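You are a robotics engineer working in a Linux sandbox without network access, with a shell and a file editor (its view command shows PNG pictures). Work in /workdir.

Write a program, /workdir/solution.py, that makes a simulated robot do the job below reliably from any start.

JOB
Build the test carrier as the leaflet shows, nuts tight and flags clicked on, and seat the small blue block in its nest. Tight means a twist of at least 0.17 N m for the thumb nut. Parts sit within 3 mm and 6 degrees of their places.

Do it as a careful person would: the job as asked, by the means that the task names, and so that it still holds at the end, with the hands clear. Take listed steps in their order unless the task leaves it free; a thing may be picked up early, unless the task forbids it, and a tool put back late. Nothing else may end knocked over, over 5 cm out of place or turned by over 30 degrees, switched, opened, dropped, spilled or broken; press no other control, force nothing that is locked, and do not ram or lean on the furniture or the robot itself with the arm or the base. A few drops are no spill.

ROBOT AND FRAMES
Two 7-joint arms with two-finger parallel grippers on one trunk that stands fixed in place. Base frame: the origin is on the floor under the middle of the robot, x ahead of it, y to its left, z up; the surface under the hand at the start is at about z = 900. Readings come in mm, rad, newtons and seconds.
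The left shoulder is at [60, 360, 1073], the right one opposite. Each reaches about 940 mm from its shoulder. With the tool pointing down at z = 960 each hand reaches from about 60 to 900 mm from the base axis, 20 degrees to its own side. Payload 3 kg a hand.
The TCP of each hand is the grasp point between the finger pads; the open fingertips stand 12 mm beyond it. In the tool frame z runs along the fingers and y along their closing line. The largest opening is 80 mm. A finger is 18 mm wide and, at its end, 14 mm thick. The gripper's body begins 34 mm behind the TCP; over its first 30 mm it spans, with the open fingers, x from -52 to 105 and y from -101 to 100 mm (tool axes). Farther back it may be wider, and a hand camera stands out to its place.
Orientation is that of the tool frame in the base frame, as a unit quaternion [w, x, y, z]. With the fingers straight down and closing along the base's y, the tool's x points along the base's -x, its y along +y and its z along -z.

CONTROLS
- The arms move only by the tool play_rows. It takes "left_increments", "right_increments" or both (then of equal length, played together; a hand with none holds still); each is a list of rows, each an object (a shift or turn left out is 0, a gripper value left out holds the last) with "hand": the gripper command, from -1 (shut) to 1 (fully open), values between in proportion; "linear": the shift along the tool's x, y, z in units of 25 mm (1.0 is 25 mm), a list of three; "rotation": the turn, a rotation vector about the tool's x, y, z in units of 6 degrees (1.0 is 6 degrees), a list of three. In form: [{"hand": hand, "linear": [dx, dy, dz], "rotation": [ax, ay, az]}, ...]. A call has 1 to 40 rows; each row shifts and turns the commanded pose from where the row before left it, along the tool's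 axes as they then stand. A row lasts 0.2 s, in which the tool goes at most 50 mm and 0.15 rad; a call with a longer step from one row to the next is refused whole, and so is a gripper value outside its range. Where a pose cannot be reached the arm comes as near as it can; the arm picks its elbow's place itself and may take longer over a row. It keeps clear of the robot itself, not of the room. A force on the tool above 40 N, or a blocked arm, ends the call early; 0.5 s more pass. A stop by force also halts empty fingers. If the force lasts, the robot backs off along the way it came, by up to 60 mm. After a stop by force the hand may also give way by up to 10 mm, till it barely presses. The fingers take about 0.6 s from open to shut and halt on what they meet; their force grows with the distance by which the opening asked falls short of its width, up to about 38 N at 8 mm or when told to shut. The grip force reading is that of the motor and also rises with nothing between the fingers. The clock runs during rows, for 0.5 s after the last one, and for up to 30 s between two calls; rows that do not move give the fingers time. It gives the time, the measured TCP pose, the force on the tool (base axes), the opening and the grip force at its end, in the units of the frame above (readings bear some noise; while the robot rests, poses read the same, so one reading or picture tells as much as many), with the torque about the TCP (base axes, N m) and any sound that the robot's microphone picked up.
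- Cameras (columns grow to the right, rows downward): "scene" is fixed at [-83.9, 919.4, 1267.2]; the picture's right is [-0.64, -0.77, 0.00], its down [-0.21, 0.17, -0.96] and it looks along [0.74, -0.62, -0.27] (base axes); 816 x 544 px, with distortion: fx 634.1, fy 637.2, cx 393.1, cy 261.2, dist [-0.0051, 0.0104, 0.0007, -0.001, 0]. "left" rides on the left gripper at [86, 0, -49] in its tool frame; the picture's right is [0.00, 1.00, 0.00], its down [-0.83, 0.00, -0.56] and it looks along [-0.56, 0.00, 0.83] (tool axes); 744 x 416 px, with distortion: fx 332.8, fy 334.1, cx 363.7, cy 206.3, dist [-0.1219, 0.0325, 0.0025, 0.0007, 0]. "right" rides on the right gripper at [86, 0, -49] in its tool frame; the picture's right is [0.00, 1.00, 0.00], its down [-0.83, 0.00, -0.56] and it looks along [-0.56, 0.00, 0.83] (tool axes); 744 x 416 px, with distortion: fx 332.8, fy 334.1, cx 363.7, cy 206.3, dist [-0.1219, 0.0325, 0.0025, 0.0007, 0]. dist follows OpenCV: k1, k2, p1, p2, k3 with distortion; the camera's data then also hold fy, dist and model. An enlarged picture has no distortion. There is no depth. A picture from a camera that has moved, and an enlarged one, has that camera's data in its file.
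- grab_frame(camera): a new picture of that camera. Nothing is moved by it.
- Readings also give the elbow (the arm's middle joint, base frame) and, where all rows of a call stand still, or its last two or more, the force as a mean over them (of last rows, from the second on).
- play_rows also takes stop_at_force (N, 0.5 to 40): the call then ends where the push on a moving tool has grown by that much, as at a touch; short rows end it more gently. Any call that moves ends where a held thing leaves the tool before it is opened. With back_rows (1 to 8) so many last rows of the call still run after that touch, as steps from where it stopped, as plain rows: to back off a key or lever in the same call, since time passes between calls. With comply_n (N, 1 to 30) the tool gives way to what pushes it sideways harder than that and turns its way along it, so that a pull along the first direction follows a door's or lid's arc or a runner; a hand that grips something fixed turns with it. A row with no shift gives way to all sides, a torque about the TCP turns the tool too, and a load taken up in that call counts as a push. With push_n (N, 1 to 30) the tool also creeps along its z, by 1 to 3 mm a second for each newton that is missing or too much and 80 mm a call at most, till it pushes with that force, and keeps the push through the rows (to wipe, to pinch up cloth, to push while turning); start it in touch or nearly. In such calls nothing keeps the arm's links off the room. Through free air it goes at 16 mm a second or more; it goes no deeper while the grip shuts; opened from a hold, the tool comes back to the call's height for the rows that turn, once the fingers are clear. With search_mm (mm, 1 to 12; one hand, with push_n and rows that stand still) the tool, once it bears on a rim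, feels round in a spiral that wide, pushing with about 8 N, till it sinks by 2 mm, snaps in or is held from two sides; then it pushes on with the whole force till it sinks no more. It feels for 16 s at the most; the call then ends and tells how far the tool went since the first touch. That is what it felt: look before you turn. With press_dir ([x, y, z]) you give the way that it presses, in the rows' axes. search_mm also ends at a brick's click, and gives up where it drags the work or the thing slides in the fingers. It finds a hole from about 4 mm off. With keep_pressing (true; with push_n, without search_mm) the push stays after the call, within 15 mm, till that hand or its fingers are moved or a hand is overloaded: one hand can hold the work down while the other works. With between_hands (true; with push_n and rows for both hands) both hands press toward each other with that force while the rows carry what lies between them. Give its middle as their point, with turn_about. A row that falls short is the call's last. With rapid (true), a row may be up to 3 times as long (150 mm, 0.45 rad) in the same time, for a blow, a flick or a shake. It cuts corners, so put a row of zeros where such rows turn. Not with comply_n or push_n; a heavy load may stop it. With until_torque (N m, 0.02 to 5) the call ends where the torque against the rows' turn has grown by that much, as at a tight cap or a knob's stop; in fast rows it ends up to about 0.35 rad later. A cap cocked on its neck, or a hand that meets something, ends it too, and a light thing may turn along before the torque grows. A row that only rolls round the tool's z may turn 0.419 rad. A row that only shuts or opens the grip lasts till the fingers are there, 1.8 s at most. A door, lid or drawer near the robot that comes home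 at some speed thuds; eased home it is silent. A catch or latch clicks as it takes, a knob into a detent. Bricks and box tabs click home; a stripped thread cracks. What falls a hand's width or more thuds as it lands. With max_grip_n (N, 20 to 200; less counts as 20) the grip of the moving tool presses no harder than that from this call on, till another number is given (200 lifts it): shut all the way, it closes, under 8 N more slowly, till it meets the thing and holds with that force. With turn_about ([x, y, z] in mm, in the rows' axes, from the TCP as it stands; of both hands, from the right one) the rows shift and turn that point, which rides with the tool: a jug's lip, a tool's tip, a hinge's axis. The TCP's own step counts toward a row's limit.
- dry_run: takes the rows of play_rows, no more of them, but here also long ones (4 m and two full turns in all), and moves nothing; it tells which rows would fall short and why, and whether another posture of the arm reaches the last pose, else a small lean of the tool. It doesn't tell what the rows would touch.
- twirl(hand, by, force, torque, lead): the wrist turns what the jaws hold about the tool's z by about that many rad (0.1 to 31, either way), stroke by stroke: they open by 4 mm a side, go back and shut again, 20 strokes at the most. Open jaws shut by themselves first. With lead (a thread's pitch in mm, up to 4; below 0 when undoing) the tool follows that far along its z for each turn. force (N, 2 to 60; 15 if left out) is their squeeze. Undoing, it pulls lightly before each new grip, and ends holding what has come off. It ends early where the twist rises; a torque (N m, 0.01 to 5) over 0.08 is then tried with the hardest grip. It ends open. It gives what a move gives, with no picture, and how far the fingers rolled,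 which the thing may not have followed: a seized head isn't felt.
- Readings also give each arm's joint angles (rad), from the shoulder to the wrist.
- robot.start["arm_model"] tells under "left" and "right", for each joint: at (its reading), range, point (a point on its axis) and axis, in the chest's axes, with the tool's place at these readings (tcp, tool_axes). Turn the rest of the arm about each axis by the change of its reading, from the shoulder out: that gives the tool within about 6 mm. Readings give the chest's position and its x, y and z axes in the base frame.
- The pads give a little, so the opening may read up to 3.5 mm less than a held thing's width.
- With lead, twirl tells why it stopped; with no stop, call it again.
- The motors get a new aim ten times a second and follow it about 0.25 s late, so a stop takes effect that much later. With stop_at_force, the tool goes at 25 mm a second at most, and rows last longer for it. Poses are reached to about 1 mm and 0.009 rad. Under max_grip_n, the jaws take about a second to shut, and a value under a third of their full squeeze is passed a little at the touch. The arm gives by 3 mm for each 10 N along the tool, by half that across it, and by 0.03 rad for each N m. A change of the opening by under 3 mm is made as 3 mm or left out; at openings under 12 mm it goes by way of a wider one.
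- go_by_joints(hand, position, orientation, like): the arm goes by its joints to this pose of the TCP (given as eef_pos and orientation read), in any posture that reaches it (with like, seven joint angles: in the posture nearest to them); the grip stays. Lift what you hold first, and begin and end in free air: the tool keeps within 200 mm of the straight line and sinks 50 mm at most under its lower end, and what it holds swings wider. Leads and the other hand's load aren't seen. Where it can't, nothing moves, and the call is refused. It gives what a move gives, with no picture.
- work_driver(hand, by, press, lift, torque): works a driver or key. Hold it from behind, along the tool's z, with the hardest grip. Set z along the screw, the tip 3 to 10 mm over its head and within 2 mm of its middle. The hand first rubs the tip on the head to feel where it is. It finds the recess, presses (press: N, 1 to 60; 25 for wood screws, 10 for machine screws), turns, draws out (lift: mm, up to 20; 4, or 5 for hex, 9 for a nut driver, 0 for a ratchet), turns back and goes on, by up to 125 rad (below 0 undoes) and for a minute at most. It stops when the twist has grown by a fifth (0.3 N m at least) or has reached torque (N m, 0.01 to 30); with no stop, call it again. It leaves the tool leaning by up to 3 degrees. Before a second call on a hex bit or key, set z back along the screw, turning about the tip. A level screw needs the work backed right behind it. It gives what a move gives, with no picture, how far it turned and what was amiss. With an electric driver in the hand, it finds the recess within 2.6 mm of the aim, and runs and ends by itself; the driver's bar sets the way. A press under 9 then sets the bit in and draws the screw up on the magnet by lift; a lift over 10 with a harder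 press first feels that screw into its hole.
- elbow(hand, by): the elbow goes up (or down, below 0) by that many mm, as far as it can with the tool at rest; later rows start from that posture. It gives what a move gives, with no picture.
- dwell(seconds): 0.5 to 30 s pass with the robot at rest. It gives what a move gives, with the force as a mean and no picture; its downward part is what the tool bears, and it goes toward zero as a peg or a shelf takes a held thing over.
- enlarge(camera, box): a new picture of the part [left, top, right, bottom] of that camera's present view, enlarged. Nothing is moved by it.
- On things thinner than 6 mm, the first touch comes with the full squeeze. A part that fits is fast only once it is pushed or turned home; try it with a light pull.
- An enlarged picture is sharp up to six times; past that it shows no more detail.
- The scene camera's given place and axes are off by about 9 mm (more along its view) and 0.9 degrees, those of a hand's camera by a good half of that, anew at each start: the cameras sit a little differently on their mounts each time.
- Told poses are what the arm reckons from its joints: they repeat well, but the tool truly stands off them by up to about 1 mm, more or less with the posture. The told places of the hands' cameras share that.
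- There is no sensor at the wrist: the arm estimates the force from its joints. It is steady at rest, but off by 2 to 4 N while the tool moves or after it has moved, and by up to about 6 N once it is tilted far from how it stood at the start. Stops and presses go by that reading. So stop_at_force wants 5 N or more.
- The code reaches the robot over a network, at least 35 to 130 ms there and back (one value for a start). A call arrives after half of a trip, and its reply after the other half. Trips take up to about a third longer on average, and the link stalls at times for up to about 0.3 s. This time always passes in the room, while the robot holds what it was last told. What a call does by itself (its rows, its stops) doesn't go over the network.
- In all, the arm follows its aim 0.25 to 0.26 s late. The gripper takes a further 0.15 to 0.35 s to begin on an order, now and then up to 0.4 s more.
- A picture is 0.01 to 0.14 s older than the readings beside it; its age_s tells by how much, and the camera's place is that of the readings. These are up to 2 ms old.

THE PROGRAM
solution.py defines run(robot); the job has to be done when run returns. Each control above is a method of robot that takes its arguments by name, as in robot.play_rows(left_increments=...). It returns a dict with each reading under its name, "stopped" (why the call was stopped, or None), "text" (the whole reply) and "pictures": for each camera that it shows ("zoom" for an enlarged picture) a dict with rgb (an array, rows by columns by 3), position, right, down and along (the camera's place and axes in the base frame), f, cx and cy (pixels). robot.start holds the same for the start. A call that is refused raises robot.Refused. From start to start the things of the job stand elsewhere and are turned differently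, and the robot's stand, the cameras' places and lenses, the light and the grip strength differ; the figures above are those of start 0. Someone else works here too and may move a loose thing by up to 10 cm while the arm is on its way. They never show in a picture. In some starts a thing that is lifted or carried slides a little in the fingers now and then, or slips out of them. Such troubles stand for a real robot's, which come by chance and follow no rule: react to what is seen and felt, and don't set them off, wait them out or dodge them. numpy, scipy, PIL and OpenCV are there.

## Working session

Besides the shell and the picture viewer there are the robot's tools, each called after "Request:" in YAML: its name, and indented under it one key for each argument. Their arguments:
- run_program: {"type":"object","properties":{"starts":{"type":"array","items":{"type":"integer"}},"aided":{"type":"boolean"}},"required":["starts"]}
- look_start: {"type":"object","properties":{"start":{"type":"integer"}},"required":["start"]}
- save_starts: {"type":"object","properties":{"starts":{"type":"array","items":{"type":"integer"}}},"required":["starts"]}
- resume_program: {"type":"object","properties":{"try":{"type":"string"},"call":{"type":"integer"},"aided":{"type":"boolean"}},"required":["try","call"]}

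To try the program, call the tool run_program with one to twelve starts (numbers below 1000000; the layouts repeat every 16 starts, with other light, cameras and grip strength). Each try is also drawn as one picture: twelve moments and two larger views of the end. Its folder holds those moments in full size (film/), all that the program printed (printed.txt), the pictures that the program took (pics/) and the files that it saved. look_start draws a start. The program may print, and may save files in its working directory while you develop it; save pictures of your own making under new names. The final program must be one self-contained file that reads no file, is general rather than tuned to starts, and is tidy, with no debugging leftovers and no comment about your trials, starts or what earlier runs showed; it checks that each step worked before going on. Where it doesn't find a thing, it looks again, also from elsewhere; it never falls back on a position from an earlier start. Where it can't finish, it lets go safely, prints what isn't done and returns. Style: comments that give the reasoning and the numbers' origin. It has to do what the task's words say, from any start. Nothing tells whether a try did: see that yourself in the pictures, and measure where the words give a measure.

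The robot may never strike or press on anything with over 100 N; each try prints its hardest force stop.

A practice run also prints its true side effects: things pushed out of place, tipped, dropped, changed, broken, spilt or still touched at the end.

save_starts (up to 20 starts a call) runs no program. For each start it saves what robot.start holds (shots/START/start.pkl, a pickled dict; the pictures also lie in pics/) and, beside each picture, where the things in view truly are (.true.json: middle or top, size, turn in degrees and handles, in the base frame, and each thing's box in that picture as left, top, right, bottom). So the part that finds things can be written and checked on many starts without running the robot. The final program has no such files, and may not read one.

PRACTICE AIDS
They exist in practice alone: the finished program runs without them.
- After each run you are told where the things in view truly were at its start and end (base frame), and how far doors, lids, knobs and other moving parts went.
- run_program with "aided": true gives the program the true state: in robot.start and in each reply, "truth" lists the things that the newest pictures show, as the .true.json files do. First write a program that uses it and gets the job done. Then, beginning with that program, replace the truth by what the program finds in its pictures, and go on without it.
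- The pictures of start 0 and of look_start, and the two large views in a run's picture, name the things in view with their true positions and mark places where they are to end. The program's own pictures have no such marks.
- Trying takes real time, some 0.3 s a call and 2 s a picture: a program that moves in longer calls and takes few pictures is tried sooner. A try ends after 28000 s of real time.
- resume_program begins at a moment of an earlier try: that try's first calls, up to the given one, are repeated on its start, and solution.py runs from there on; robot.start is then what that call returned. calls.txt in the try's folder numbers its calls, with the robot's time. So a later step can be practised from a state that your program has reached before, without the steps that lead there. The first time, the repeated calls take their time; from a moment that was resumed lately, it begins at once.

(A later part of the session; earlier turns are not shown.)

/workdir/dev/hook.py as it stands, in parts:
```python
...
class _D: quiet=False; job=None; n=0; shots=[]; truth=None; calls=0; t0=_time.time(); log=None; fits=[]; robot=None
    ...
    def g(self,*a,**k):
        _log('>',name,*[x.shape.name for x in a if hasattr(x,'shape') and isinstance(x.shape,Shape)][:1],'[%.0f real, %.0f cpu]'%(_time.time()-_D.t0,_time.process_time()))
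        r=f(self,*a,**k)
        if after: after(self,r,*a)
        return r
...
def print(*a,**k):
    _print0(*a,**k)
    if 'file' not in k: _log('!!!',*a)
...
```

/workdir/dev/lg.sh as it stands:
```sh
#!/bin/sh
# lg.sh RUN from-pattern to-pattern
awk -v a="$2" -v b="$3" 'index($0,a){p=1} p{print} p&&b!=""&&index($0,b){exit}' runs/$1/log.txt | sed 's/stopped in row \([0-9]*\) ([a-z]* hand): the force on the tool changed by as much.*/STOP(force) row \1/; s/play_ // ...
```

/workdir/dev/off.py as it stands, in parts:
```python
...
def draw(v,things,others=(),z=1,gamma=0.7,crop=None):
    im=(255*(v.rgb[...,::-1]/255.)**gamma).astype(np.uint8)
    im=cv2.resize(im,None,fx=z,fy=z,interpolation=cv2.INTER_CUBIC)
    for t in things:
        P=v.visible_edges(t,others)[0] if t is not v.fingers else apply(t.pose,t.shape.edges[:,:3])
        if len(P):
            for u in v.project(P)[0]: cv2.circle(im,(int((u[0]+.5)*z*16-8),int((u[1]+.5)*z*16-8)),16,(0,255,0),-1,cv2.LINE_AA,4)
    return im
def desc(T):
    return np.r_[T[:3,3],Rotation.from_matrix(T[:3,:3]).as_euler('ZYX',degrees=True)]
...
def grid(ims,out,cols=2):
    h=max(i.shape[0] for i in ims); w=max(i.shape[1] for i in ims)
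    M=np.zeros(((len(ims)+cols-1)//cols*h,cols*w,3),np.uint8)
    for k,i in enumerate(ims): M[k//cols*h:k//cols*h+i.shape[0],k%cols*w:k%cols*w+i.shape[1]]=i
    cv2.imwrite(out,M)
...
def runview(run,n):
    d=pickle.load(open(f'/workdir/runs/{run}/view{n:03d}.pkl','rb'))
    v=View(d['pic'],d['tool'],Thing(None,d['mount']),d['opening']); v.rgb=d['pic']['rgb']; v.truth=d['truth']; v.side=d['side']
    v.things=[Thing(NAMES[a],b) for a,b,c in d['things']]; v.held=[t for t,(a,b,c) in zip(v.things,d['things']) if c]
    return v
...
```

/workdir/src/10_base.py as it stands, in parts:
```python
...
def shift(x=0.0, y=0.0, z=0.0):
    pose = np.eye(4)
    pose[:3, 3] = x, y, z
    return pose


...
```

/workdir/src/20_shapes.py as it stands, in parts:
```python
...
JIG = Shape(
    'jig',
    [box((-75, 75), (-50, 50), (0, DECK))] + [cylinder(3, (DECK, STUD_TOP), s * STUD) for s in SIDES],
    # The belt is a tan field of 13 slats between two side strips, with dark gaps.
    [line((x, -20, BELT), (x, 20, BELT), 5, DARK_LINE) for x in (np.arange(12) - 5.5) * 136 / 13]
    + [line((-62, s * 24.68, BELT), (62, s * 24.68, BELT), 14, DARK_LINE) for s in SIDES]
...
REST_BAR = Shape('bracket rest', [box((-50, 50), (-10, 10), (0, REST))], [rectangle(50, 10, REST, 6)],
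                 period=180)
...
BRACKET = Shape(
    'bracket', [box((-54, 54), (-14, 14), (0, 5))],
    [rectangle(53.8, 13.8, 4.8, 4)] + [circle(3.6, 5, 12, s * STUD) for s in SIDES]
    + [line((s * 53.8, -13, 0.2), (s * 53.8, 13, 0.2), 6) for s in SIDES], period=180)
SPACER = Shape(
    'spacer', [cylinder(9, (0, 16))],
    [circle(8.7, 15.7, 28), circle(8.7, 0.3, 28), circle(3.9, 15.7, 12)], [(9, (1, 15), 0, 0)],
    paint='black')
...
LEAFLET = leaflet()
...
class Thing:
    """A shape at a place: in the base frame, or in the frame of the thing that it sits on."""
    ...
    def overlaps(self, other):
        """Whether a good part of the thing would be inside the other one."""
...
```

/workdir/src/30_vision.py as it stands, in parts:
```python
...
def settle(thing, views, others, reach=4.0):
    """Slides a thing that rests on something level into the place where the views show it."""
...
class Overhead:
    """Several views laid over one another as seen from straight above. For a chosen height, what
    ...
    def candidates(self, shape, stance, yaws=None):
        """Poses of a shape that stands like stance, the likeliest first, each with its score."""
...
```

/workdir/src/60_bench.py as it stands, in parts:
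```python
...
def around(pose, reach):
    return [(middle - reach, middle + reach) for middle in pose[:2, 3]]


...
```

```bash
cd /workdir; cat src/70_job*
```

```text
# ------------------------------------------------------------------------------------- the job

TRIES = 12                            # for each step; setting a fallen part upright uses up a few
THREAD_PITCH, THREAD_TURNS = 1.0, 6   # from the start of the thread till the nut is on its washer
TORQUES = 0.25, 0.25, 0.22, 0.2       # N m: more than the 0.17 asked for, and less if the pads slip
LEDGE = 53.5                          # parts catch at this height on a stud, where its thread ends
FLAG_PUSHES = 22, 30                  # N: push fits go home under 24 N at the most


def seats_on(jig, puck):
    """The leaflet's steps. Each part's height follows from those of the parts under it."""
    def on_studs(shape, xs, z, slides):
        return [Seat(shape, jig, shift(x, 0, z), STUD_TOP - z, slides) for x in xs]

    studs = (STUD, -STUD)
    return (on_studs(BRACKET, [0], DECK, (5, 9, 13, 18, 24))
            + on_studs(SPACER, studs, DECK + 5, (1, 5, 10, 15, 20))
            + on_studs(PUCK, [0], DECK + 21, (0.5, 4))
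            + on_studs(WASHER, studs, DECK + 29, (7, 11, 13))
            + on_studs(NUT, studs, DECK + 32 + THREAD_PITCH * THREAD_TURNS, (-1,))
            + [Seat(FLAG, puck, shift(0, y, 8), 12, (3,)) for y in studs]
            + [Seat(BLOCK, puck, shift(z=8), 16, (0.5, 3))])


class Job(Bench):
    """The handling of the parts."""

    def __init__(self, robot):
        super().__init__(robot)
        self.fastened = set()

    # Going in and out

    def descend(self, arm, way, part):
        """Goes down through these poses, ready to stop at a touch."""
        if arm.move(*way, speed=25, stop_at=10)['stopped']:
            raise Trouble(f'the hand met something on its way to the {part.shape.name}')

    def withdraw(self, arm, way):
        """Lifts the hand through those poses of a way that lie above it. A part that sticks is let go."""
        def rest_of_way():
            return [pose for pose in way[:-1] if pose[2, 3] > arm.pose[2, 3] + 1] + way[-1:]

        if part := self.load(arm):
            with contextlib.suppress(Slip):
                if not arm.move(*rest_of_way(), speed=25, stop_at=15)['stopped']:
                    return
            self.lose(part)
        if arm.is_squeezing:
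            arm.grip(arm.opening + RELEASE_PLAY)
        arm.move(*rest_of_way(), speed=80)

    def rise(self, arm, top):
        """Lifts the hand straight up to the height of the pose top."""
        self.withdraw(arm, [raised(arm.aim, top[2, 3] - arm.aim[2, 3])])

    def release(self, part, pose, base=None):
        arm = part.on
        if not self.load(arm):
            raise Slip(f'the {part.shape.name} has slipped out')
        arm.grip(GRIPS[part.shape].width + RELEASE_PLAY)
        part.put(pose, base)

    # Taking a part

    def choose_grasp(self, part, seat, failed):
        """Plans a grasp. If another loose part leaves too little room, that one is set aside first."""
        grasp, _ = plan_grasp(self.arms, part, seat, self.things, failed)
        if seat and (not grasp or grasp.room < 0):
            for other in self.others(part):
                if other.shape in GRIPS and other.on is None and apart(other.pose, part.pose) < 130:
                    freed, _ = plan_grasp(self.arms, part, seat, self.others(other), failed)
                    if freed and freed.room > 2:
                        self.pick(other, None, failed)
                        self.set_aside(other)
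                        return self.choose_grasp(part, seat, failed)
        if not grasp:
            raise Trouble(f'there is no room to grasp the {part.shape.name}')
        return grasp

    def correct(self, grasp):
        """The grasp for where its part and the neighbours are seen now."""
        arm, part = grasp.arm, grasp.part
        if not self.refresh(arm.look(), part):
            self.lose(part)
            raise Trouble(f'the {part.shape.name} is not where it was')
        clouds = clouds_for(part, self.things)
        exact = Grasp(arm, part, grasp.yaw, grasp.bends).weigh(*clouds)
        if exact.room < min(grasp.room, AMPLE) - 2:
            exact = exact.improved(clouds, 150, np.random.default_rng(0))
        if exact.room <= SCANT:
            raise Trouble(f'there is less room at the {part.shape.name} than it seemed')
        return exact

    def close_on(self, grasp):
        """Shuts the fingers on the part. Gives the poses in the tool frame at which it may sit then."""
        arm, part, grip = grasp.arm, grasp.part, GRIPS[grasp.part.shape]
        if grasp.needs_tips:   # the counter's height is felt better than it is known
            arm.move(raised(arm.aim, -5), speed=4, stop_at=5)
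            arm.move(raised(arm.aim, 0.5))
        held = inverse(arm.pose) @ part.pose
        arm.grip(0)
        # The pads give by up to 3.5 mm; a part that has not turned square yet reads wider.
        if not -3.5 < arm.opening - grip.width < 2 + 0.5 * np.abs(grasp.bends[[1, 3]]).sum():
            closed = arm.opening
            arm.grip(grasp.opening)
            self.lose(part)
            raise Trouble(f'the fingers closed to {closed:.1f} mm on the {part.shape.name}')
        # Closing draws the part to the middle between the fingers, and may turn it square to them.
        line = apply(held, (grasp.bends[0] * np.cos(np.radians(grasp.yaw)), 0, grip.height))
        holds = [shift(y=-line[1]) @ held]
        for skew, lean in ((0.5, 0.5), (0, 1), (0, 0)):
            square = Grasp(arm, part, grasp.yaw, grasp.bends * (1, skew, 1, lean, 1, 1, 1))
            holds.append(inverse(square.tool) @ part.pose)
        part.local, part.on = holds.pop(), arm
        return holds

    def pick(self, part, seat, failed):
        """Takes a loose part, lifts it and measures how it sits in the fingers."""
        grasp = self.choose_grasp(part, seat, failed)
        arm = grasp.arm
        self.travel(arm, grasp.way[-1], grasp.opening)
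        grasp = self.correct(grasp)
        arm.move(grasp.way[-1], opening=grasp.opening)
        failed.append(grasp)   # till it has proved good
        try:
            self.descend(arm, grasp.way[-2:0:-1], part)
            before = part.pose
            if settle(part, [arm.look()], self.things, 2.5) < GOOD_MATCH or apart(before, part.pose) > 3:
                self.lose(part)
                raise Trouble(f'the {part.shape.name} has moved')
            grasp = Grasp(arm, part, grasp.yaw, grasp.bends)
            arm.glide(grasp.way[1])
            self.descend(arm, grasp.way[:1], part)
            holds = self.close_on(grasp)
            failed.pop()
        finally:
            self.withdraw(arm, grasp.way)
        if part.on is not arm:
            raise Trouble(f'the {part.shape.name} has not come along')
        self.check_hold(arm.look(), part, holds)

    def set_aside(self, part, seat=None):
        """Sets the part in the hand down on bare counter, as upright as the hand can."""
        arm = part.on
        tool, short = plan_staging(self.arms, part, seat, self.others(part), self.bare_spots)
        top = raised(tool, CARRY - COUNTER)
        self.travel(arm, top)
        try:
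            if not arm.move(raised(tool, 6), speed=25, stop_at=8)['stopped']:
                arm.move(raised(tool, -1.5), speed=6, stop_at=5)
            self.release(part, tool @ part.local)
            if short:   # it tips onto its foot or onto its side
                self.lose(part)
        finally:
            self.rise(arm, top)

    # Putting a part on

    def ease_past(self, part, goal):
        """Rocks a part down from the present height by 5 mm, to the pose goal. It sways about its
        place with three unlike periods, so that its holes often cross the studs' middles, and
        bears on what holds it up with 5 N at most. Says whether it has followed."""
        arm, rows = part.on, 22
        height, phase = arm.aim[2, 3] - (goal @ inverse(part.local))[2, 3], 0
        for lower in (height / 2, 0):
            for size in (2, 2, 2.6, 2.6):
                poses = []
                for k in range(1, rows + 1):
                    x, y, yaw = size * min(1, k / 2, (rows - k) / 2) * np.sin((phase + k) * np.array([1.1, 0.83, 0.61]))
                    sway = shift(x, y, np.interp(k, (0, 14), (height, lower))) @ turn('z', 0.6 * yaw)
                    poses.append(goal @ sway @ inverse(part.local))
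                arm.follow(poses)
                height, phase = lower, phase + rows
                if arm.pose[2, 3] - arm.aim[2, 3] < 1:
                    break
            else:
                return False
        return True

    def thread_on(self, part, seat, home):
        """Lowers a part past the places where it can catch; says whether it got past them all."""
        arm, has_two_holes = part.on, part.shape in (BRACKET, PUCK)

        def tool(height):
            return raised(home, height) @ inverse(part.local)

        arm.move(tool(CARRY - home[2, 3]), tool(seat.mouth + 5), speed=50)
        arm.glide(tool(seat.mouth + 2.5))
        ledge = self.jig.pose[2, 3] + LEDGE - home[2, 3]
        for catch in (seat.mouth, ledge) if part.shape in (BRACKET, SPACER, PUCK) else (seat.mouth,):
            # A part with one hole mostly slips over the stud's chamfered tip by itself.
            if catch == seat.mouth and not has_two_holes:
                if not arm.move(tool(catch - 4), speed=8, stop_at=6)['stopped']:
                    continue
            if arm.move(tool(catch + 1), speed=20, stop_at=12)['stopped']:
                return False
            if not self.ease_past(part, raised(home, catch - 4)):
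                return False
            if has_two_holes:   # with one end caught it would swing in the fingers and hardly be felt
                arm.move(tool(catch - 6), speed=10)
                before = part.points()
                self.check_hold(arm.look(), part)
                if np.max(part.points()[:, 2] - before[:, 2]) > 3.5:
                    return False
        return True

    def place(self, part, seat):
        """Takes the part in the hand to its seat, lowers it by feel and lets go. If it cannot go
        there the way it is held, it is set down to be grasped anew."""
        arm, cloud = part.on, Cloud(self.others(part), seat.pose)
        placing, cost = plan_placing(arm, part.local, seat, cloud)
        if cost > RELAY or abs(tilt_of(part.local)) > 60:
            return self.set_aside(part, seat)
        yaw, slide = placing
        top = raised(seat.pose @ turn('z', yaw), CARRY - seat.pose[2, 3]) @ inverse(part.local)
        self.travel(arm, top)
        view = arm.look()
        self.check_jig(view)
        self.check_hold(view, part)
        home = seat.pose @ turn('z', yaw)
        tool = raised(home, slide) @ inverse(part.local)
        if arm.room([tool], GRIPS[part.shape].width + RELEASE_PLAY, Cloud(self.others(part), home)) < SCANT - 2:
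            raise Trouble(f'the {part.shape.name} has slid so far that the hand has no room')
        try:
            if not self.thread_on(part, seat, home):
                raise Trouble(f'the {part.shape.name} does not go on')
            arm.move(raised(arm.aim, home[2, 3] + slide - part.pose[2, 3]), speed=15, stop_at=10)
            self.release(part, home, seat.base)
        finally:
            self.rise(arm, top)

    def inspect(self, part, seat):
        """Checks that a part is in its seat and has gone all the way down: in a picture from where
        the hand is, and if that leaves a doubt, from several sides."""
        view, home = self.arms[0].look(), part.local
        self.find_jig(view, part)
        match = fit([(view, part)], {part: (0.6, 0.6, 3, 1, 1, 1)}, (3, 2, 1), self.things)
        high, part.local = (part.local - home)[2, 3], home
        if match < GOOD_MATCH or high > 2:
            self.lose(part)
            self.find_lost(seat)
            if part.on is None:
                raise Trouble(f'the {part.shape.name} is not in its place')

    # Making parts fast

    def free_rolls(self, part, height, opening):
        """The arm that can turn farthest with its TCP so high over a part's underside, pointing
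        straight down, and the highest and lowest roll that it has room for."""
        cloud, choices = Cloud(self.others(part), part.pose), []
        for arm in self.arms:
            rolls = np.linspace(arm.most_roll - 6, 6 - arm.most_roll, 31)
            rooms = [arm.room([self.over(arm, part, height, roll)], opening, cloud) for roll in rolls]
            for is_free, group in itertools.groupby(zip(rolls, rooms), key=lambda entry: entry[1] > 0):
                span = [roll for roll, _ in group]
                if is_free:   # changing arms takes time
                    choices.append((span[0] - span[-1] + 30 * (arm is self.arms[0]), arm, span[0], span[-1]))
        if not choices:
            raise Trouble(f'there is no room over the {part.shape.name}')
        return max(choices, key=lambda choice: choice[0])[1:]

    @staticmethod
    def over(arm, part, height, roll):
        return arm.pose_of(np.r_[raised(part.pose, height)[:3, 3], roll, 0, 0])

    def tighten(self, nut, seat):
        """Runs a nut down its thread in long light strokes and has the wrist tighten it."""
        grip = GRIPS[NUT]
        height, opening = grip.height + grip.depth, grip.width + 8
        arm, first, last = self.free_rolls(nut, height + self.turns_made(nut, seat) - THREAD_TURNS, opening)
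        top = self.over(arm, nut, height + CARRY - nut.pose[2, 3], first)
        self.travel(arm, top, opening)
        self.check_jig(arm.look())
        try:
            self.descend(arm, [self.over(arm, nut, height, first)], nut)
            # The last quarter turn is left to the wrist, which feels the nut come home.
            while (stroke := min(first - last, (THREAD_TURNS - 0.25 - self.turns_made(nut, seat)) * 360)) > 50:
                arm.glide(self.over(arm, nut, height, first))
                arm.grip(grip.width - 4.5)   # about 20 N
                arm.roll(stroke, THREAD_PITCH)
                nut.local = raised(nut.local, -THREAD_PITCH * stroke / 360)
                arm.grip(opening)
                arm.roll(-stroke)
            arm.move(self.over(arm, nut, height, min(first, (first + last) / 2 + 60)))
            for torque in TORQUES:
                reply = arm.call('twirl', hand=arm.side, by=12, force=15, torque=torque, lead=THREAD_PITCH)
                if 'rose to the torque' in (reply['stopped'] or ''):
                    break
            else:
                raise Trouble('the nut has not come tight')
            nut.local = raised(nut.local, (self.turns_made(nut, seat) - THREAD_TURNS) * THREAD_PITCH)
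        finally:
            self.rise(arm, top)

    @staticmethod
    def turns_made(nut, seat):
        return (seat.pose - nut.pose)[2, 3] / THREAD_PITCH

    def click_on(self, flag):
        """Presses on a flag with the shut fingertips till it is heard to snap."""
        height = FLAG.height + 12   # the fingertips stand 12 mm beyond the TCP
        arm, first, last = self.free_rolls(flag, height, 2)
        roll = np.clip(arm.numbers(arm.pose)[3], last, first)
        top = self.over(arm, flag, height + 45, roll)
        self.travel(arm, top, 2)
        self.check_jig(arm.look())
        try:
            self.descend(arm, [self.over(arm, flag, height + 6, roll)], flag)
            heard = arm.glide(self.over(arm, flag, height - 3, roll), speed=6, stop_at=6)['text']
            for push in FLAG_PUSHES:
                if 'snap' not in heard:
                    heard = arm.play([{}] * 12, push_n=push)['text']
        finally:
            arm.aim = arm.pose
            self.rise(arm, top)
        if 'snap' not in heard:
            flag.put(flag.pose)
            raise Trouble('the flag has not clicked')

    # The steps

    def find_lost(self, seat):
        """Finds what is lost. A part may well have fallen into its seat, or have caught on the way."""
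        if self.jig in self.lost:
            self.relocate_jig()
        while self.lost:
            part = self.lost[0]
            is_due = part.shape is seat.shape
            self.relocate(part, (seat.pose[2, 3], COUNTER + LEDGE) if is_due else ())
            if is_due:
                seat.claim(part)

    def mount(self, seat):
        """Does one of the leaflet's steps, or checks it again, and makes good what goes wrong."""
        failed, setbacks = [], 0
        for _ in range(TRIES):
            try:
                load = self.load(self.arms[0])
                self.find_lost(seat)
                part = self.part_for(seat)
                if load and (load is not part or setbacks > 1):
                    self.set_aside(load)
                    continue
                if part.on is None:
                    self.pick(part, seat, failed)
                if part.on in self.arms:
                    self.place(part, seat)
                if part.on is seat.base:
                    self.inspect(part, seat)
                    if part.shape in (NUT, FLAG) and part not in self.fastened:
                        self.tighten(part, seat) if part.shape is NUT else self.click_on(part)
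                        self.fastened.add(part)
                        self.inspect(part, seat)
                    return
            except Trouble as trouble:
                print(f'Setback: {trouble}.')
                setbacks = setbacks + 1 if self.load(self.arms[0]) else 0
        raise Trouble(f'the {seat.shape.name} could not be put in its place')

    def part_for(self, seat):
        """The part that is in this seat or on its way there, else the nearest loose one."""
        parts = [part for part in self.all(seat.shape) if part.on is not seat.base or apart(part.pose, seat.pose) < 5]
        return min(parts, key=lambda part: (part.on is None, apart(part.pose, seat.pose)))

    def stand_clear(self):
        """Sets down what is in the hand and takes it away from the work."""
        arm = self.arms[0]
        if part := self.load(arm):
            self.set_aside(part)
        self.go(arm, arm.waiting)


def run(robot):
    job, steps = Job(robot), None
    try:
        job.survey()
        puck, = job.all(PUCK)
        seats = seats_on(job.jig, puck)
        steps = list(seats)
        while steps:
            job.mount(steps[0])
            steps.pop(0)
        # A last look at all that shows from above.
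        job.look_at(raised(puck.pose, 25), (CARRY + 90, OVER_ALL), list(job.arms))
        steps = [seat for seat in seats if seat.shape in (NUT, FLAG, BLOCK)]
        while steps:
            job.mount(steps[0])
            steps.pop(0)
        print('The carrier is built, its nuts are tight, its flags clicked on, and the block is in its nest.')
    except Trouble as trouble:
        undone = 'all steps' if steps is None else ', '.join(seat.shape.name for seat in steps)
        print(f'Stopped: {trouble}. Not done: {undone}.')
    try:
        job.stand_clear()
    except Trouble as trouble:
        print(f'The hand is not clear of the work: {trouble}.')
```

```bash
cd /workdir; W=190 dev/lg.sh 021_start37 "> pick" "> pick-none" | grep -v "fit v" | head -60; ls runs/021_start37 | head -80; cat runs/021_start37/printed.txt | tail -30
```

```text
> pick bracket [82 real, 18 cpu]
> choose_grasp bracket [82 real, 18 cpu]
 grasp right yaw 0 bends [16.5 0. -0.1 13.4 0. 0. -27.8] room 5.9 cost 35.2
 #26 t66 l n17 hand80 [340.1 519.5 1251.4 15.5 -0.1 0.2] F [0.1, 1.6, 0.2] w 80.0 (15s) 
 #27 t71 r n22 hand43 [651.9 176. 1008.5 -85.3 -0.2 13.2] F [-1.4, 0.7, 0.0] w 42.9 (5s) 
 #28 look 10 right
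 #29 t73 r n3 hand43 [641.6 176.5 1008.2 -86.4 0.1 12.9] F [-1.7, 1.0, 0.0] w 42.9 (2s) 
 #30 t77 r n19 stop10 [641.4 205. 937.2 -87.9 0.1 12.7] F [-1.2, 0.9, 0.0] w 42.9 (3s) 
 #31 look 11 right
 #32 t78 r n3 [636.7 206.8 940.3 -87.7 -0.1 13.2] F [-1.3, 1.2, -0.2] w 42.9 (1s) 
 #33 t80 r n4 stop10 [636.8 206.9 923.8 -87.7 -0.1 13.2] F [-0.4, 0.0, 0.2] w 42.9 (1s) 
 #34 t81 r n1 hand0 [636.8 206.9 923.9 -87.7 -0.1 13.2] F [-0.4, 0.0, 0.1] w 27.5 (2s) 
 #35 r play_rows RAISED a part has slipped out of the right hand [637.9 179. 991.5 -86.2 -0.2 13.3] w 16.3 stopped in row 19 (right hand): the held thing left the tool; the commanded pose is
 #36 t87 r n4 [637.7 178.8 1011.3 -86.2 -0.2 13.2] F [-1.8, 0.9, 0.2] w 0.0 (3s) 
!!! Setback: the bracket has not come along.
> relocate bracket [142 real, 27 cpu]
> search [142 real, 27 cpu]
 #37 t96 r n40 hand80 [608.5 38.3 1094.5 136.3 19.5 0.1] F [-2.7, 0.7, 0.1] w 80.0 (6s) 
 #38 t97 r n6 [642.8 190.1 1109.5 136.6 19.8 0.2] F [-1.6, 1.6, -0.9] w 80.0 (3s) 
 #39 look 12 right
 #40 t104 r n28 hand80 [603.4 88.3 1109.7 -9.5 0. 0.2] F [-0.9, 1.4, 1.2] w 80.0 (4s) 
 #41 look 13 right
 #42 t106 r n11 hand80 [537. 159.1 1110.1 -77.5 -0. 0.1] F [-1.1, 1.3, 0.1] w 80.0 (2s) 
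 #43 look 14 right
 #44 t117 r n33 hand80 [533.8 251.2 1110. 97.6 19.8 0.1] F [-2.0, 0.2, -1.6] w 80.0 (7s) 
 #45 look 15 right
 #46 t121 r n16 hand80 [543.7 156.2 1109.8 13.4 -0.1 -0.2] F [-1.0, 1.1, 0.4] w 80.0 (3s) 
 #47 look 16 right
 #48 t124 r n11 hand80 [449. 183.2 1109.7 -54.5 0. -0.1] F [-0.6, 0.9, 0.7] w 80.0 (2s) 
 #49 look 17 right
 #50 t128 r n6 hand80 [562.8 140.2 1109.6 -60.1 -19.9 -0. ] F [-1.3, 0.7, -0.6] w 80.0 (3s) 
 #51 look 18 right
 #52 t133 r n20 hand80 [342.6 -520.7 1248.9 -15.1 0.1 0. ] F [-1.3, 1.3, -0.2] w 80.0 (3s) 
 #53 t139 l n28 hand80 [760.3 254.5 1109.8 -36.5 20. -0.1] F [0.9, 0.8, -0.2] w 80.0 (5s) 
 #54 look 19 left
 #55 t145 l n25 hand80 [764.2 249.6 1109.9 -111. 20.1 0.2] F [1.7, 2.0, 0.3] w 80.0 (4s) 
 #56 look 20 left
 #57 t152 l n15 hand80 [523.2 -1.5 1109.6 -112.1 19.8 -0.1] F [0.0, 0.9, 0.4] w 80.0 (4s) 
 #58 look 21 left
 #59 t154 l n11 hand80 [523.7 2.2 1110.5 -52.2 19.9 0.1] F [0.5, 0.4, 0.4] w 80.0 (2s) 
 #60 look 22 left
 #61 t158 l n13 hand80 [517.9 4.2 1110.3 22.8 19.9 0.2] F [0.7, 0.3, -1.0] w 80.0 (2s) 
 #62 look 23 left
 #63 t166 l n22 hand80 [764. -1.8 1109.2 -122.8 19.6 0.1] F [-0.2, 1.0, 0.3] w 80.0 (5s) 
 #64 look 24 left
 #65 t171 l n22 hand80 [718.6 74.1 1109.6 8.5 0. 0.3] F [0.9, -0.6, 0.8] w 80.0 (3s) 
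 #66 look 25 left
 #67 t174 l n11 hand80 [674.4 0.1 1110.1 75.5 -0. 0.1] F [-0.1, 0.2, 0.9] w 80.0 (2s) 
 #68 look 26 left
 found bracket [622.1 175. 925.2 1.8 4.7 1.3] truth []
> pick bracket [245 real, 42 cpu]
> choose_grasp bracket [245 real, 42 cpu]
 grasp left yaw 0 bends [0.5 0. 0. 9.5 0. 0. -8. ] room 7.1 cost 14.1
 #69 t183 l n7 hand43 [623.3 165.6 1015. 65.4 0.1 10.6] F [1.0, -0.5, 0.2] w 42.9 (5s) 
 #70 look 27 left
!!! Setback: the bracket is not where it was.
> relocate bracket [257 real, 47 cpu]
> search [257 real, 47 cpu]
 #71 t186 l n13 hand80 [618.4 173.6 1110.2 93.7 19.7 0.1] F [0.4, 0.8, 1.5] w 80.0 (3s) 
 #72 look 28 left
calls.txt
film
film.png
log.txt
o008.jpg
o009.jpg
o010.jpg
o011.jpg
o012.jpg
o015.jpg
o018.jpg
o021.jpg
o024.jpg
o027.jpg
o028.jpg
o031.jpg
o034.jpg
o035.jpg
o038.jpg
o041.jpg
o044.jpg
o047.jpg
o050.jpg
o053.jpg
o056.jpg
o059.jpg
o062.jpg
o065.jpg
o068.jpg
o071.jpg
o074.jpg
o077.jpg
o080.jpg
o083.jpg
o086.jpg
o087.jpg
o090.jpg
o093.jpg
o096.jpg
o099.jpg
o102.jpg
o103.jpg
o106.jpg
o109.jpg
o110.jpg
o113.jpg
o116.jpg
o119.jpg
o122.jpg
o125.jpg
o126.jpg
o129.jpg
o132.jpg
o133.jpg
o136.jpg
o139.jpg
o142.jpg
o145.jpg
o148.jpg
o149.jpg
o152.jpg
o155.jpg
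pics
printed.txt
solution.py
view000.pkl
view001.pkl
view002.pkl
view003.pkl
view004.pkl
view005.pkl
view006.pkl
view007.pkl
view008.pkl
view009.pkl
view010.pkl
view011.pkl
view012.pkl
view013.pkl
view014.pkl
Setback: the bracket has not come along.
Setback: the bracket is not where it was.
Setback: the bracket is not where it was.
Setback: the left hand has no clear way to [ 760.  484. 1110.].
Setback: the left hand has no clear way to [ 760.  484. 1110.].
Setback: the bracket is not where it was.
Setback: the bracket is not where it was.
Setback: the bracket is not where it was.
Setback: the bracket is not where it was.
Setback: the bracket is not where it was.
Setback: the bracket is not where it was.
Setback: the bracket is not where it was.
Stopped: the bracket could not be put in its place. Not done: bracket, spacer, spacer, puck, washer, washer, thumb nut, thumb nut, flag, flag, block.
```

```bash
cd /workdir; export OMP_NUM_THREADS=1 OPENBLAS_NUM_THREADS=1; cat > /tmp/a.py <<'E'
exec(open('/workdir/dev/off.py').read())
vs=[runview('021_start37',n) for n in (11,12,13,14)]
for v in vs: print([ (t['name'],t['centre'],t['yaw'],t.get('tilt')) for t in v.truth if 'bracket' in t['name']])
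print([(t.shape.name,desc(t.pose)) for t in vs[0].things if t.shape.name in('bracket','bracket rest')])
grid([draw(v,[]) for v in vs],'/tmp/g.png')
E
python /tmp/a.py
```

```text
[('belt bracket', [630.0, 209.0, 915.0], 2.0, 0)]
[]
[]
[]
[('bracket', array([630.51, 208.76, 913.  ,   1.6 ,   0.  ,  -0.  ])), ('bracket rest', array([630.68, 207.01, 900.  ,   2.23,   0.  ,  -0.  ]))]
```

View /tmp/g.png

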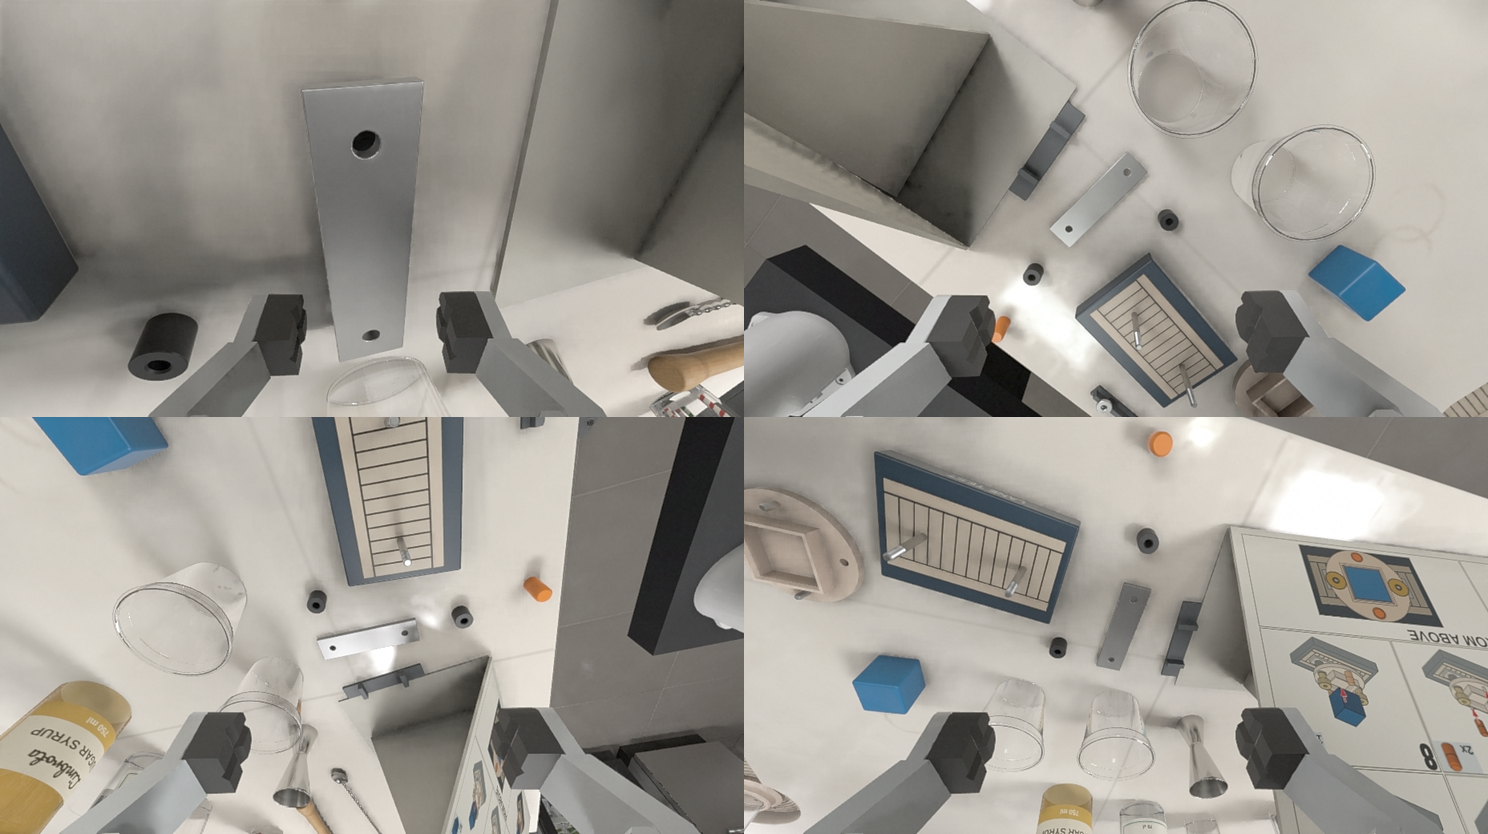

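```bash
cd /workdir; export OMP_NUM_THREADS=1 OPENBLAS_NUM_THREADS=1; cat > /tmp/a.py <<'E'
exec(open('/workdir/dev/off.py').read())
vs=[runview('021_start37',n) for n in (12,13,14)]
things=vs[0].things
print([(t.shape.name,desc(t.pose)[:4]) for t in things])
place=shift(636,180,900)
o=Overhead(vs,*around(place,150+BRACKET.radius),[t for t in things if t.shape is LEAFLET])
for z in (900,913,924):
    for k,(pose,score) in enumerate(itertools.islice(o.candidates(BRACKET,shift(z=z)),5)):
        t=Thing(BRACKET,pose); ov=[u.shape.name for u in things if t.overlaps(u)]
        m=settle(t,vs,things,4.0)
        print(z,desc(pose)[:4],'%.2f'%score,ov,'%.2f'%m,desc(t.pose)[:4])
        if z==900 and k==0: grid([draw(v,[t]+[u for u in things if u.shape in (REST_BAR,LEAFLET,SPACER,JIG)],things) for v in vs],'/tmp/g.png')
E
python /tmp/a.py; grep "fit v12" runs/021_start37/log.txt | cut -c1-150
```

```text
[('jig', array([571.01,  54.21, 900.51,  83.54])), ('leaflet', array([570.75, 476.92, 900.  , -82.86])), ('cup', array([761.93,  99.56, 900.  ,   0.  ])), ('cup', array([750.78, 219.63, 900.  ,  -0.  ])), ('spirit measure', array([761.33, 327.54, 900.  ,   0.  ])), ('bracket rest', array([630.68, 207.01, 900.  ,   2.23])), ('puck', array([ 615.48, -106.09,  900.  ,   89.17])), ('block', array([748.6 , -38.38, 900.  ,   4.23])), ('thumb nut', array([ 641.13, -266.52,  900.  ,   -0.  ])), ('thumb nut', array([475.31, -85.79, 900.  ,   0.02])), ('flag', array([ 574.98, -259.57,  900.  ,    0.01])), ('flag', array([462.66, 173.97, 900.  ,   0.  ])), ('washer rail', array([464.44,   0.22, 900.  ,  89.49])), ('spacer', array([531.46, 189.98, 900.  ,  -0.02])), ('spacer', array([665.2, 134.7, 900. ,  -0. ])), ('washer', array([464.8 ,  27.37, 913.  ,  -0.  ])), ('washer', array([464.77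, -26.45, 913.  ,   0.  ]))]
900 [630.21 196.21 900.   179.26] 0.69 ['bracket rest'] 0.73 [631.09 196.32 900.   178.18]
900 [630.21 258.21 900.     7.17] 0.38 [] 0.27 [629.35 258.43 900.     6.93]
900 [660.21 194.21 900.   179.26] 0.35 ['bracket rest'] 0.31 [660.66 195.28 900.   177.73]
900 [556.21 274.21 900.    10.76] 0.33 [] 0.42 [556.59 274.   900.    10.51]
900 [562.21 248.21 900.    10.76] 0.31 [] 0.36 [563.11 248.5  900.    10.19]
913 [564.21  -9.79 913.   175.67] 0.37 ['jig'] 0.50 [563.78 -12.14 913.   173.91]
913 [578.21 112.21 913.   172.09] 0.35 ['jig'] 0.56 [578.51 113.45 913.   174.06]
913 [530.21  32.21 913.    82.46] 0.32 ['jig'] 0.64 [529.65  31.79 913.    81.61]
913 [612.21 328.21 913.     7.17] 0.31 [] 0.46 [612.28 329.25 913.     6.98]
913 [612.21  68.21 913.    86.04] 0.31 ['jig'] 0.42 [609.85  68.38 913.    88.13]
924 [616.21 324.21 924.     7.17] 0.32 [] 0.51 [613.38 324.57 924.     6.87]
924 [612.21  68.21 924.    86.04] 0.31 [] 0.37 [611.36  68.91 924.    85.3 ]
924 [524.21  38.21 924.    89.63] 0.28 [] 0.24 [523.94  38.   924.    90.54]
924 [596.21 322.21 924.     3.59] 0.27 [] 0.42 [596.   323.5  924.     5.13]
924 [582.21 110.21 924.   172.09] 0.27 [] 0.30 [583.27 110.04 924.   172.36]
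     fit v12 0.26 bracket [629.4 258.4 900.    7.    0.   -0. ] ; bracket [629.4 258.4 900.    7.    0.   -0. ] ; bracket [629.4 258.4 900.    7.    0
     fit v12 0.41 bracket [554.7 273.9 900.   10.8  -0.   -0. ] ; bracket [554.7 273.9 900.   10.8  -0.   -0. ] ; bracket [554.7 273.9 900.   10.8  -0
     fit v12 0.34 bracket [563.2 248.3 900.   10.4  -0.   -0. ] ; bracket [563.2 248.3 900.   10.4  -0.   -0. ] ; bracket [563.2 248.3 900.   10.4  -0
     fit v12 0.25 bracket [633.9 305.  972.    7.2  -0.    0. ] ; bracket [633.9 305.  972.    7.2  -0.    0. ] ; bracket [633.9 305.  972.    7.2  -0
     fit v12 0.33 bracket [539.9  73.3 972.   83.7  -0.   -0. ] ; bracket [539.9  73.3 972.   83.7  -0.   -0. ] ; bracket [539.9  73.3 972.   83.7  -0
     fit v12 0.38 bracket [439.9 132.3 972.   89.8  -0.   -0. ] ; bracket [439.9 132.3 972.   89.8  -0.   -0. ] ; bracket [439.9 132.3 972.   89.8  -0
     fit v12 0.45 bracket [612.3 329.3 913.    7.   -0.   -0. ] ; bracket [612.3 329.3 913.    7.   -0.   -0. ] ; bracket [612.3 329.3 913.    7.   -0
     fit v12 0.31 bracket [625.9 189.9 913.  175.1  -0.    0. ] ; bracket [625.9 189.9 913.  175.1  -0.    0. ] ; bracket [625.9 189.9 913.  175.1  -0
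     fit v12 0.25 bracket [457.6 135.3 913.   89.7  -0.   -0. ] ; bracket [457.6 135.3 913.   89.7  -0.   -0. ] ; bracket [457.6 135.3 913.   89.7  -0
     fit v12 0.35 bracket [537.5  54.4 954.   83.4   0.    0. ] ; bracket [537.5  54.4 954.   83.4   0.    0. ] ; bracket [537.5  54.4 954.   83.4   0
     fit v12 0.38 bracket [519.4  58.2 954.   83.2  -0.   -0. ] ; bracket [519.4  58.2 954.   83.2  -0.   -0. ] ; bracket [519.4  58.2 954.   83.2  -0
     fit v12 0.33 bracket [619.8 312.9 954.    8.8  -0.    0. ] ; bracket [619.8 312.9 954.    8.8  -0.    0. ] ; bracket [619.8 312.9 954.    8.8  -0
     fit v12 0.55 bracket [613.3 324.2 925.    6.8   0.   -0. ] ; bracket [613.3 324.2 925.    6.8   0.   -0. ] ; bracket [613.3 324.2 925.    6.8   0
     fit v12 0.39 bracket [612.2  69.2 925.   84.8  -0.   -0. ] ; bracket [612.2  69.2 925.   84.8  -0.   -0. ] ; bracket [612.2  69.2 925.   84.8  -0
     fit v12 0.33 bracket [583.  109.2 925.  173.    0.    0. ] ; bracket [583.  109.2 925.  173.    0.    0. ] ; bracket [583.  109.2 925.  173.    0
     fit v122 0.33 bracket [632.5 167.  900.   -1.5  -0.    0. ] ; bracket [632.5 167.  900.   -1.5  -0.    0. ] ; bracket [632.5 167.  900.   -1.5  -
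     fit v122 0.28 bracket [654.5  93.1 900.   82.6  -0.   -0. ] ; bracket [654.5  93.1 900.   82.6  -0.   -0. ] ; bracket [654.5  93.1 900.   82.6  -
     fit v122 0.21 bracket [623.2 141.6 900.  169.7  -0.   -0. ] ; bracket [623.2 141.6 900.  169.7  -0.   -0. ] ; bracket [623.2 141.6 900.  169.7  -
     fit v122 0.43 bracket [ 901.2 -174.9  972.   177.7   -0.     0. ] ; bracket [ 901.2 -174.9  972.   177.7   -0.     0. ] ; bracket [ 901.2 -174.9 
     fit v122 0.38 bracket [633.1 195.3 972.   10.7   0.   -0. ] ; bracket [633.1 195.3 972.   10.7   0.   -0. ] ; bracket [633.1 195.3 972.   10.7   
     fit v122 0.50 bracket [625.3 185.7 913.  178.4   0.    0. ] ; bracket [625.3 185.7 913.  178.4   0.    0. ] ; bracket [625.3 185.7 913.  178.4   
     fit v122 0.35 bracket [651.4 185.  913.   -1.5   0.   -0. ] ; bracket [651.4 185.  913.   -1.5   0.   -0. ] ; bracket [651.4 185.  913.   -1.5   
     fit v122 0.28 bracket [628.  158.  913.   -1.6  -0.   -0. ] ; bracket [628.  158.  913.   -1.6  -0.   -0. ] ; bracket [628.  158.  913.   -1.6  -
     fit v122 0.53 bracket [612.5 151.5 954.   -1.7  -0.   -0. ] ; bracket [612.5 151.5 954.   -1.7  -0.   -0. ] ; bracket [612.5 151.5 954.   -1.7  -
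     fit v122 0.34 bracket [630.2 151.5 954.  175.5   0.    0. ] ; bracket [630.2 151.5 954.  175.5   0.    0. ] ; bracket [630.2 151.5 954.  175.5   
     fit v122 0.66 bracket [620.5 174.4 925.   -1.6   0.    0. ] ; bracket [620.5 174.4 925.   -1.6   0.    0. ] ; bracket [620.5 174.4 925.   -1.6   
     fit v122 0.42 bracket [650.5 173.5 925.   -1.6   0.    0. ] ; bracket [650.5 173.5 925.   -1.6   0.    0. ] ; bracket [650.5 173.5 925.   -1.6   
     fit v122 0.38 bracket [621.2  67.  925.   83.8   0.    0. ] ; bracket [621.2  67.  925.   83.8   0.    0. ] ; bracket [621.2  67.  925.   83.8   
     fit v122 0.69 bracket [621.4 175.4 925.1  -0.5   1.4  -7.3] ; bracket [621.4 175.4 925.1  -0.5   1.4  -7.3] ; bracket [621.4 175.4 925.1  -0.5   
     fit v125 1.00 jig [571.2  53.3 900.5  83.6   0.    0. ] ;
     fit v125 0.89 leaflet [570.4 476.6 900.  -82.7   0.   -0. ] ;
     fit v125 0.95 cup [760.9  99.7 900.    0.   -0.   -0. ] ;
     fit v125 0.86 cup [750.7 220.1 900.    0.    0.   -0. ] ;
     fit v125 0.95 spacer [531.6 191.2 900.   -0.2   0.   -0. ] ;
     fit v125 0.89 spacer [665.1 134.3 900.   -0.   -0.    0. ] ;
     fit v125 0.17 bracket [623.2 173.7 925.1  -0.4   1.4  -7.3] ;
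     fit v126 0.37 bracket [624.8 257.5 900.    7.3  -0.   -0. ] ; bracket [624.8 257.5 900.    7.3  -0.   -0. ] ; bracket [624.8 257.5 900.    7.3  -
     fit v126 0.35 bracket [565.5 248.2 900.   14.1  -0.   -0. ] ; bracket [565.5 248.2 900.   14.1  -0.   -0. ] ; bracket [565.5 248.2 900.   14.1  -
     fit v126 0.54 bracket [419.8 153.8 900.   89.8   0.   -0. ] ; bracket [419.8 153.8 900.   89.8   0.   -0. ] ; bracket [419.8 153.8 900.   89.8   
     fit v126 0.34 bracket [453.1 248.2 972.   89.8  -0.   -0. ] ; bracket [453.1 248.2 972.   89.8  -0.   -0. ] ; bracket [453.1 248.2 972.   89.8  -
     fit v126 0.37 bracket [478.8  35.9 972.   90.   -0.    0. ] ; bracket [478.8  35.9 972.   90.   -0.    0. ] ; bracket [478.8  35.9 972.   90.   -
     fit v126 0.46 bracket [451.3  86.  972.   90.   -0.   -0. ] ; bracket [451.3  86.  972.   90.   -0.   -0. ] ; bracket [451.3  86.  972.   90.   -
     fit v126 0.49 bracket [628.8 196.4 913.   -1.1   0.   -0. ] ; bracket [628.8 196.4 913.   -1.1   0.   -0. ] ; bracket [628.8 196.4 913.   -1.1   
     fit v126 0.30 bracket [655.  195.9 913.  179.    0.   -0. ] ; bracket [655.  195.9 913.  179.    0.   -0. ] ; bracket [655.  195.9 913.  179.    
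     fit v126 0.37 bracket [425.3  51.5 913.   89.9   0.   -0. ] ; bracket [425.3  51.5 913.   89.9   0.   -0. ] ; bracket [425.3  51.5 913.   89.9   
     fit v126 0.55 bracket [443.3  67.  954.   89.9  -0.    0. ] ; bracket [443.3  67.  954.   89.9  -0.    0. ] ; bracket [443.3  67.  954.   89.9  -
     fit v126 0.56 bracket [443.4  79.8 954.   90.1   0.   -0. ] ; bracket [443.4  79.8 954.   90.1   0.   -0. ] ; bracket [443.4  79.8 954.   90.1   
     fit v126 0.60 bracket [443.4  98.  954.   90.4  -0.   -0. ] ; bracket [443.4  98.  954.   90.4  -0.   -0. ] ; bracket [443.4  98.  954.   90.4  -
     fit v126 0.43 bracket [612.6  69.3 925.   86.2   0.   -0. ] ; bracket [612.6  69.3 925.   86.2   0.   -0. ] ; bracket [612.6  69.3 925.   86.2   
     fit v126 0.41 bracket [607.2  35.7 925.   83.7  -0.    0. ] ; bracket [607.2  35.7 925.   83.7  -0.    0. ] ; bracket [607.2  35.7 925.   83.7  -
     fit v126 0.43 bracket [625.5 197.8 925.  179.3   0.    0. ] ; bracket [625.5 197.8 925.  179.3   0.    0. ] ; bracket [625.5 197.8 925.  179.3   
     fit v129 0.32 bracket [380.4 332.  900.   -0.5   0.   -0. ] ; bracket [380.4 332.  900.   -0.5   0.   -0. ] ; bracket [380.4 332.  900.   -0.5   
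     fit v129 0.62 bracket [629.4 266.1 900.    6.7   0.    0. ] ; bracket [629.4 266.1 900.    6.7   0.    0. ] ; bracket [629.4 266.1 900.    6.7   
     fit v129 0.19 bracket [447.1 324.9 900.   89.9  -0.   -0. ] ; bracket [447.1 324.9 900.   89.9  -0.   -0. ] ; bracket [447.1 324.9 900.   89.9  -
     fit v129 0.38 bracket [523.4 115.4 972.   83.8   0.    0. ] ; bracket [523.4 115.4 972.   83.8   0.    0. ] ; bracket [523.4 115.4 972.   83.8   
     fit v129 0.42 bracket [520.5  88.4 972.   83.8  -0.    0. ] ; bracket [520.5  88.4 972.   83.8  -0.    0. ] ; bracket [520.5  88.4 972.   83.8  -
     fit v129 0.53 bracket [561.2  98.3 972.   83.6   0.   -0. ] ; bracket [561.2  98.3 972.   83.6   0.   -0. ] ; bracket [561.2  98.3 972.   83.6   
     fit v129 0.58 bracket [625.7 200.5 913.  178.5   0.   -0. ] ; bracket [625.7 200.5 913.  178.5   0.   -0. ] ; bracket [625.7 200.5 913.  178.5   
     fit v129 0.41 bracket [646.8 199.9 913.  178.5   0.    0. ] ; bracket [646.8 199.9 913.  178.5   0.    0. ] ; bracket [646.8 199.9 913.  178.5   
     fit v129 0.40 bracket [593.4 201.2 913.  178.8   0.   -0. ] ; bracket [593.4 201.2 913.  178.8   0.   -0. ] ; bracket [593.4 201.2 913.  178.8   
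     fit v129 0.40 bracket [357.5 352.8 954.   90.   -0.   -0. ] ; bracket [357.5 352.8 954.   90.   -0.   -0. ] ; bracket [357.5 352.8 954.   90.   -
     fit v129 0.49 bracket [611.6  94.7 954.   83.7   0.    0. ] ; bracket [611.6  94.7 954.   83.7   0.    0. ] ; bracket [611.6  94.7 954.   83.7   
     fit v129 0.38 bracket [530.9  94.6 954.   83.7  -0.    0. ] ; bracket [530.9  94.6 954.   83.7  -0.    0. ] ; bracket [530.9  94.6 954.   83.7  -
     fit v129 0.65 bracket [333.3 363.6 925.   90.1  -0.   -0. ] ; bracket [333.3 363.6 925.   90.1  -0.   -0. ] ; bracket [333.3 363.6 925.   90.1  -
     fit v129 0.53 bracket [622.4 204.2 925.  177.7  -0.   -0. ] ; bracket [622.4 204.2 925.  177.7  -0.   -0. ] ; bracket [622.4 204.2 925.  177.7  -
     fit v129 0.44 bracket [536.3  91.3 925.   83.6   0.   -0. ] ; bracket [536.3  91.3 925.   83.6   0.   -0. ] ; bracket [536.3  91.3 925.   83.6   
     fit v129 0.56 bracket [626.  199.6 910.1 179.4   2.4  -0.9] ; bracket [626.  199.6 910.1 179.4   2.4  -0.9] ; bracket [626.  199.6 910.1 179.4   
```

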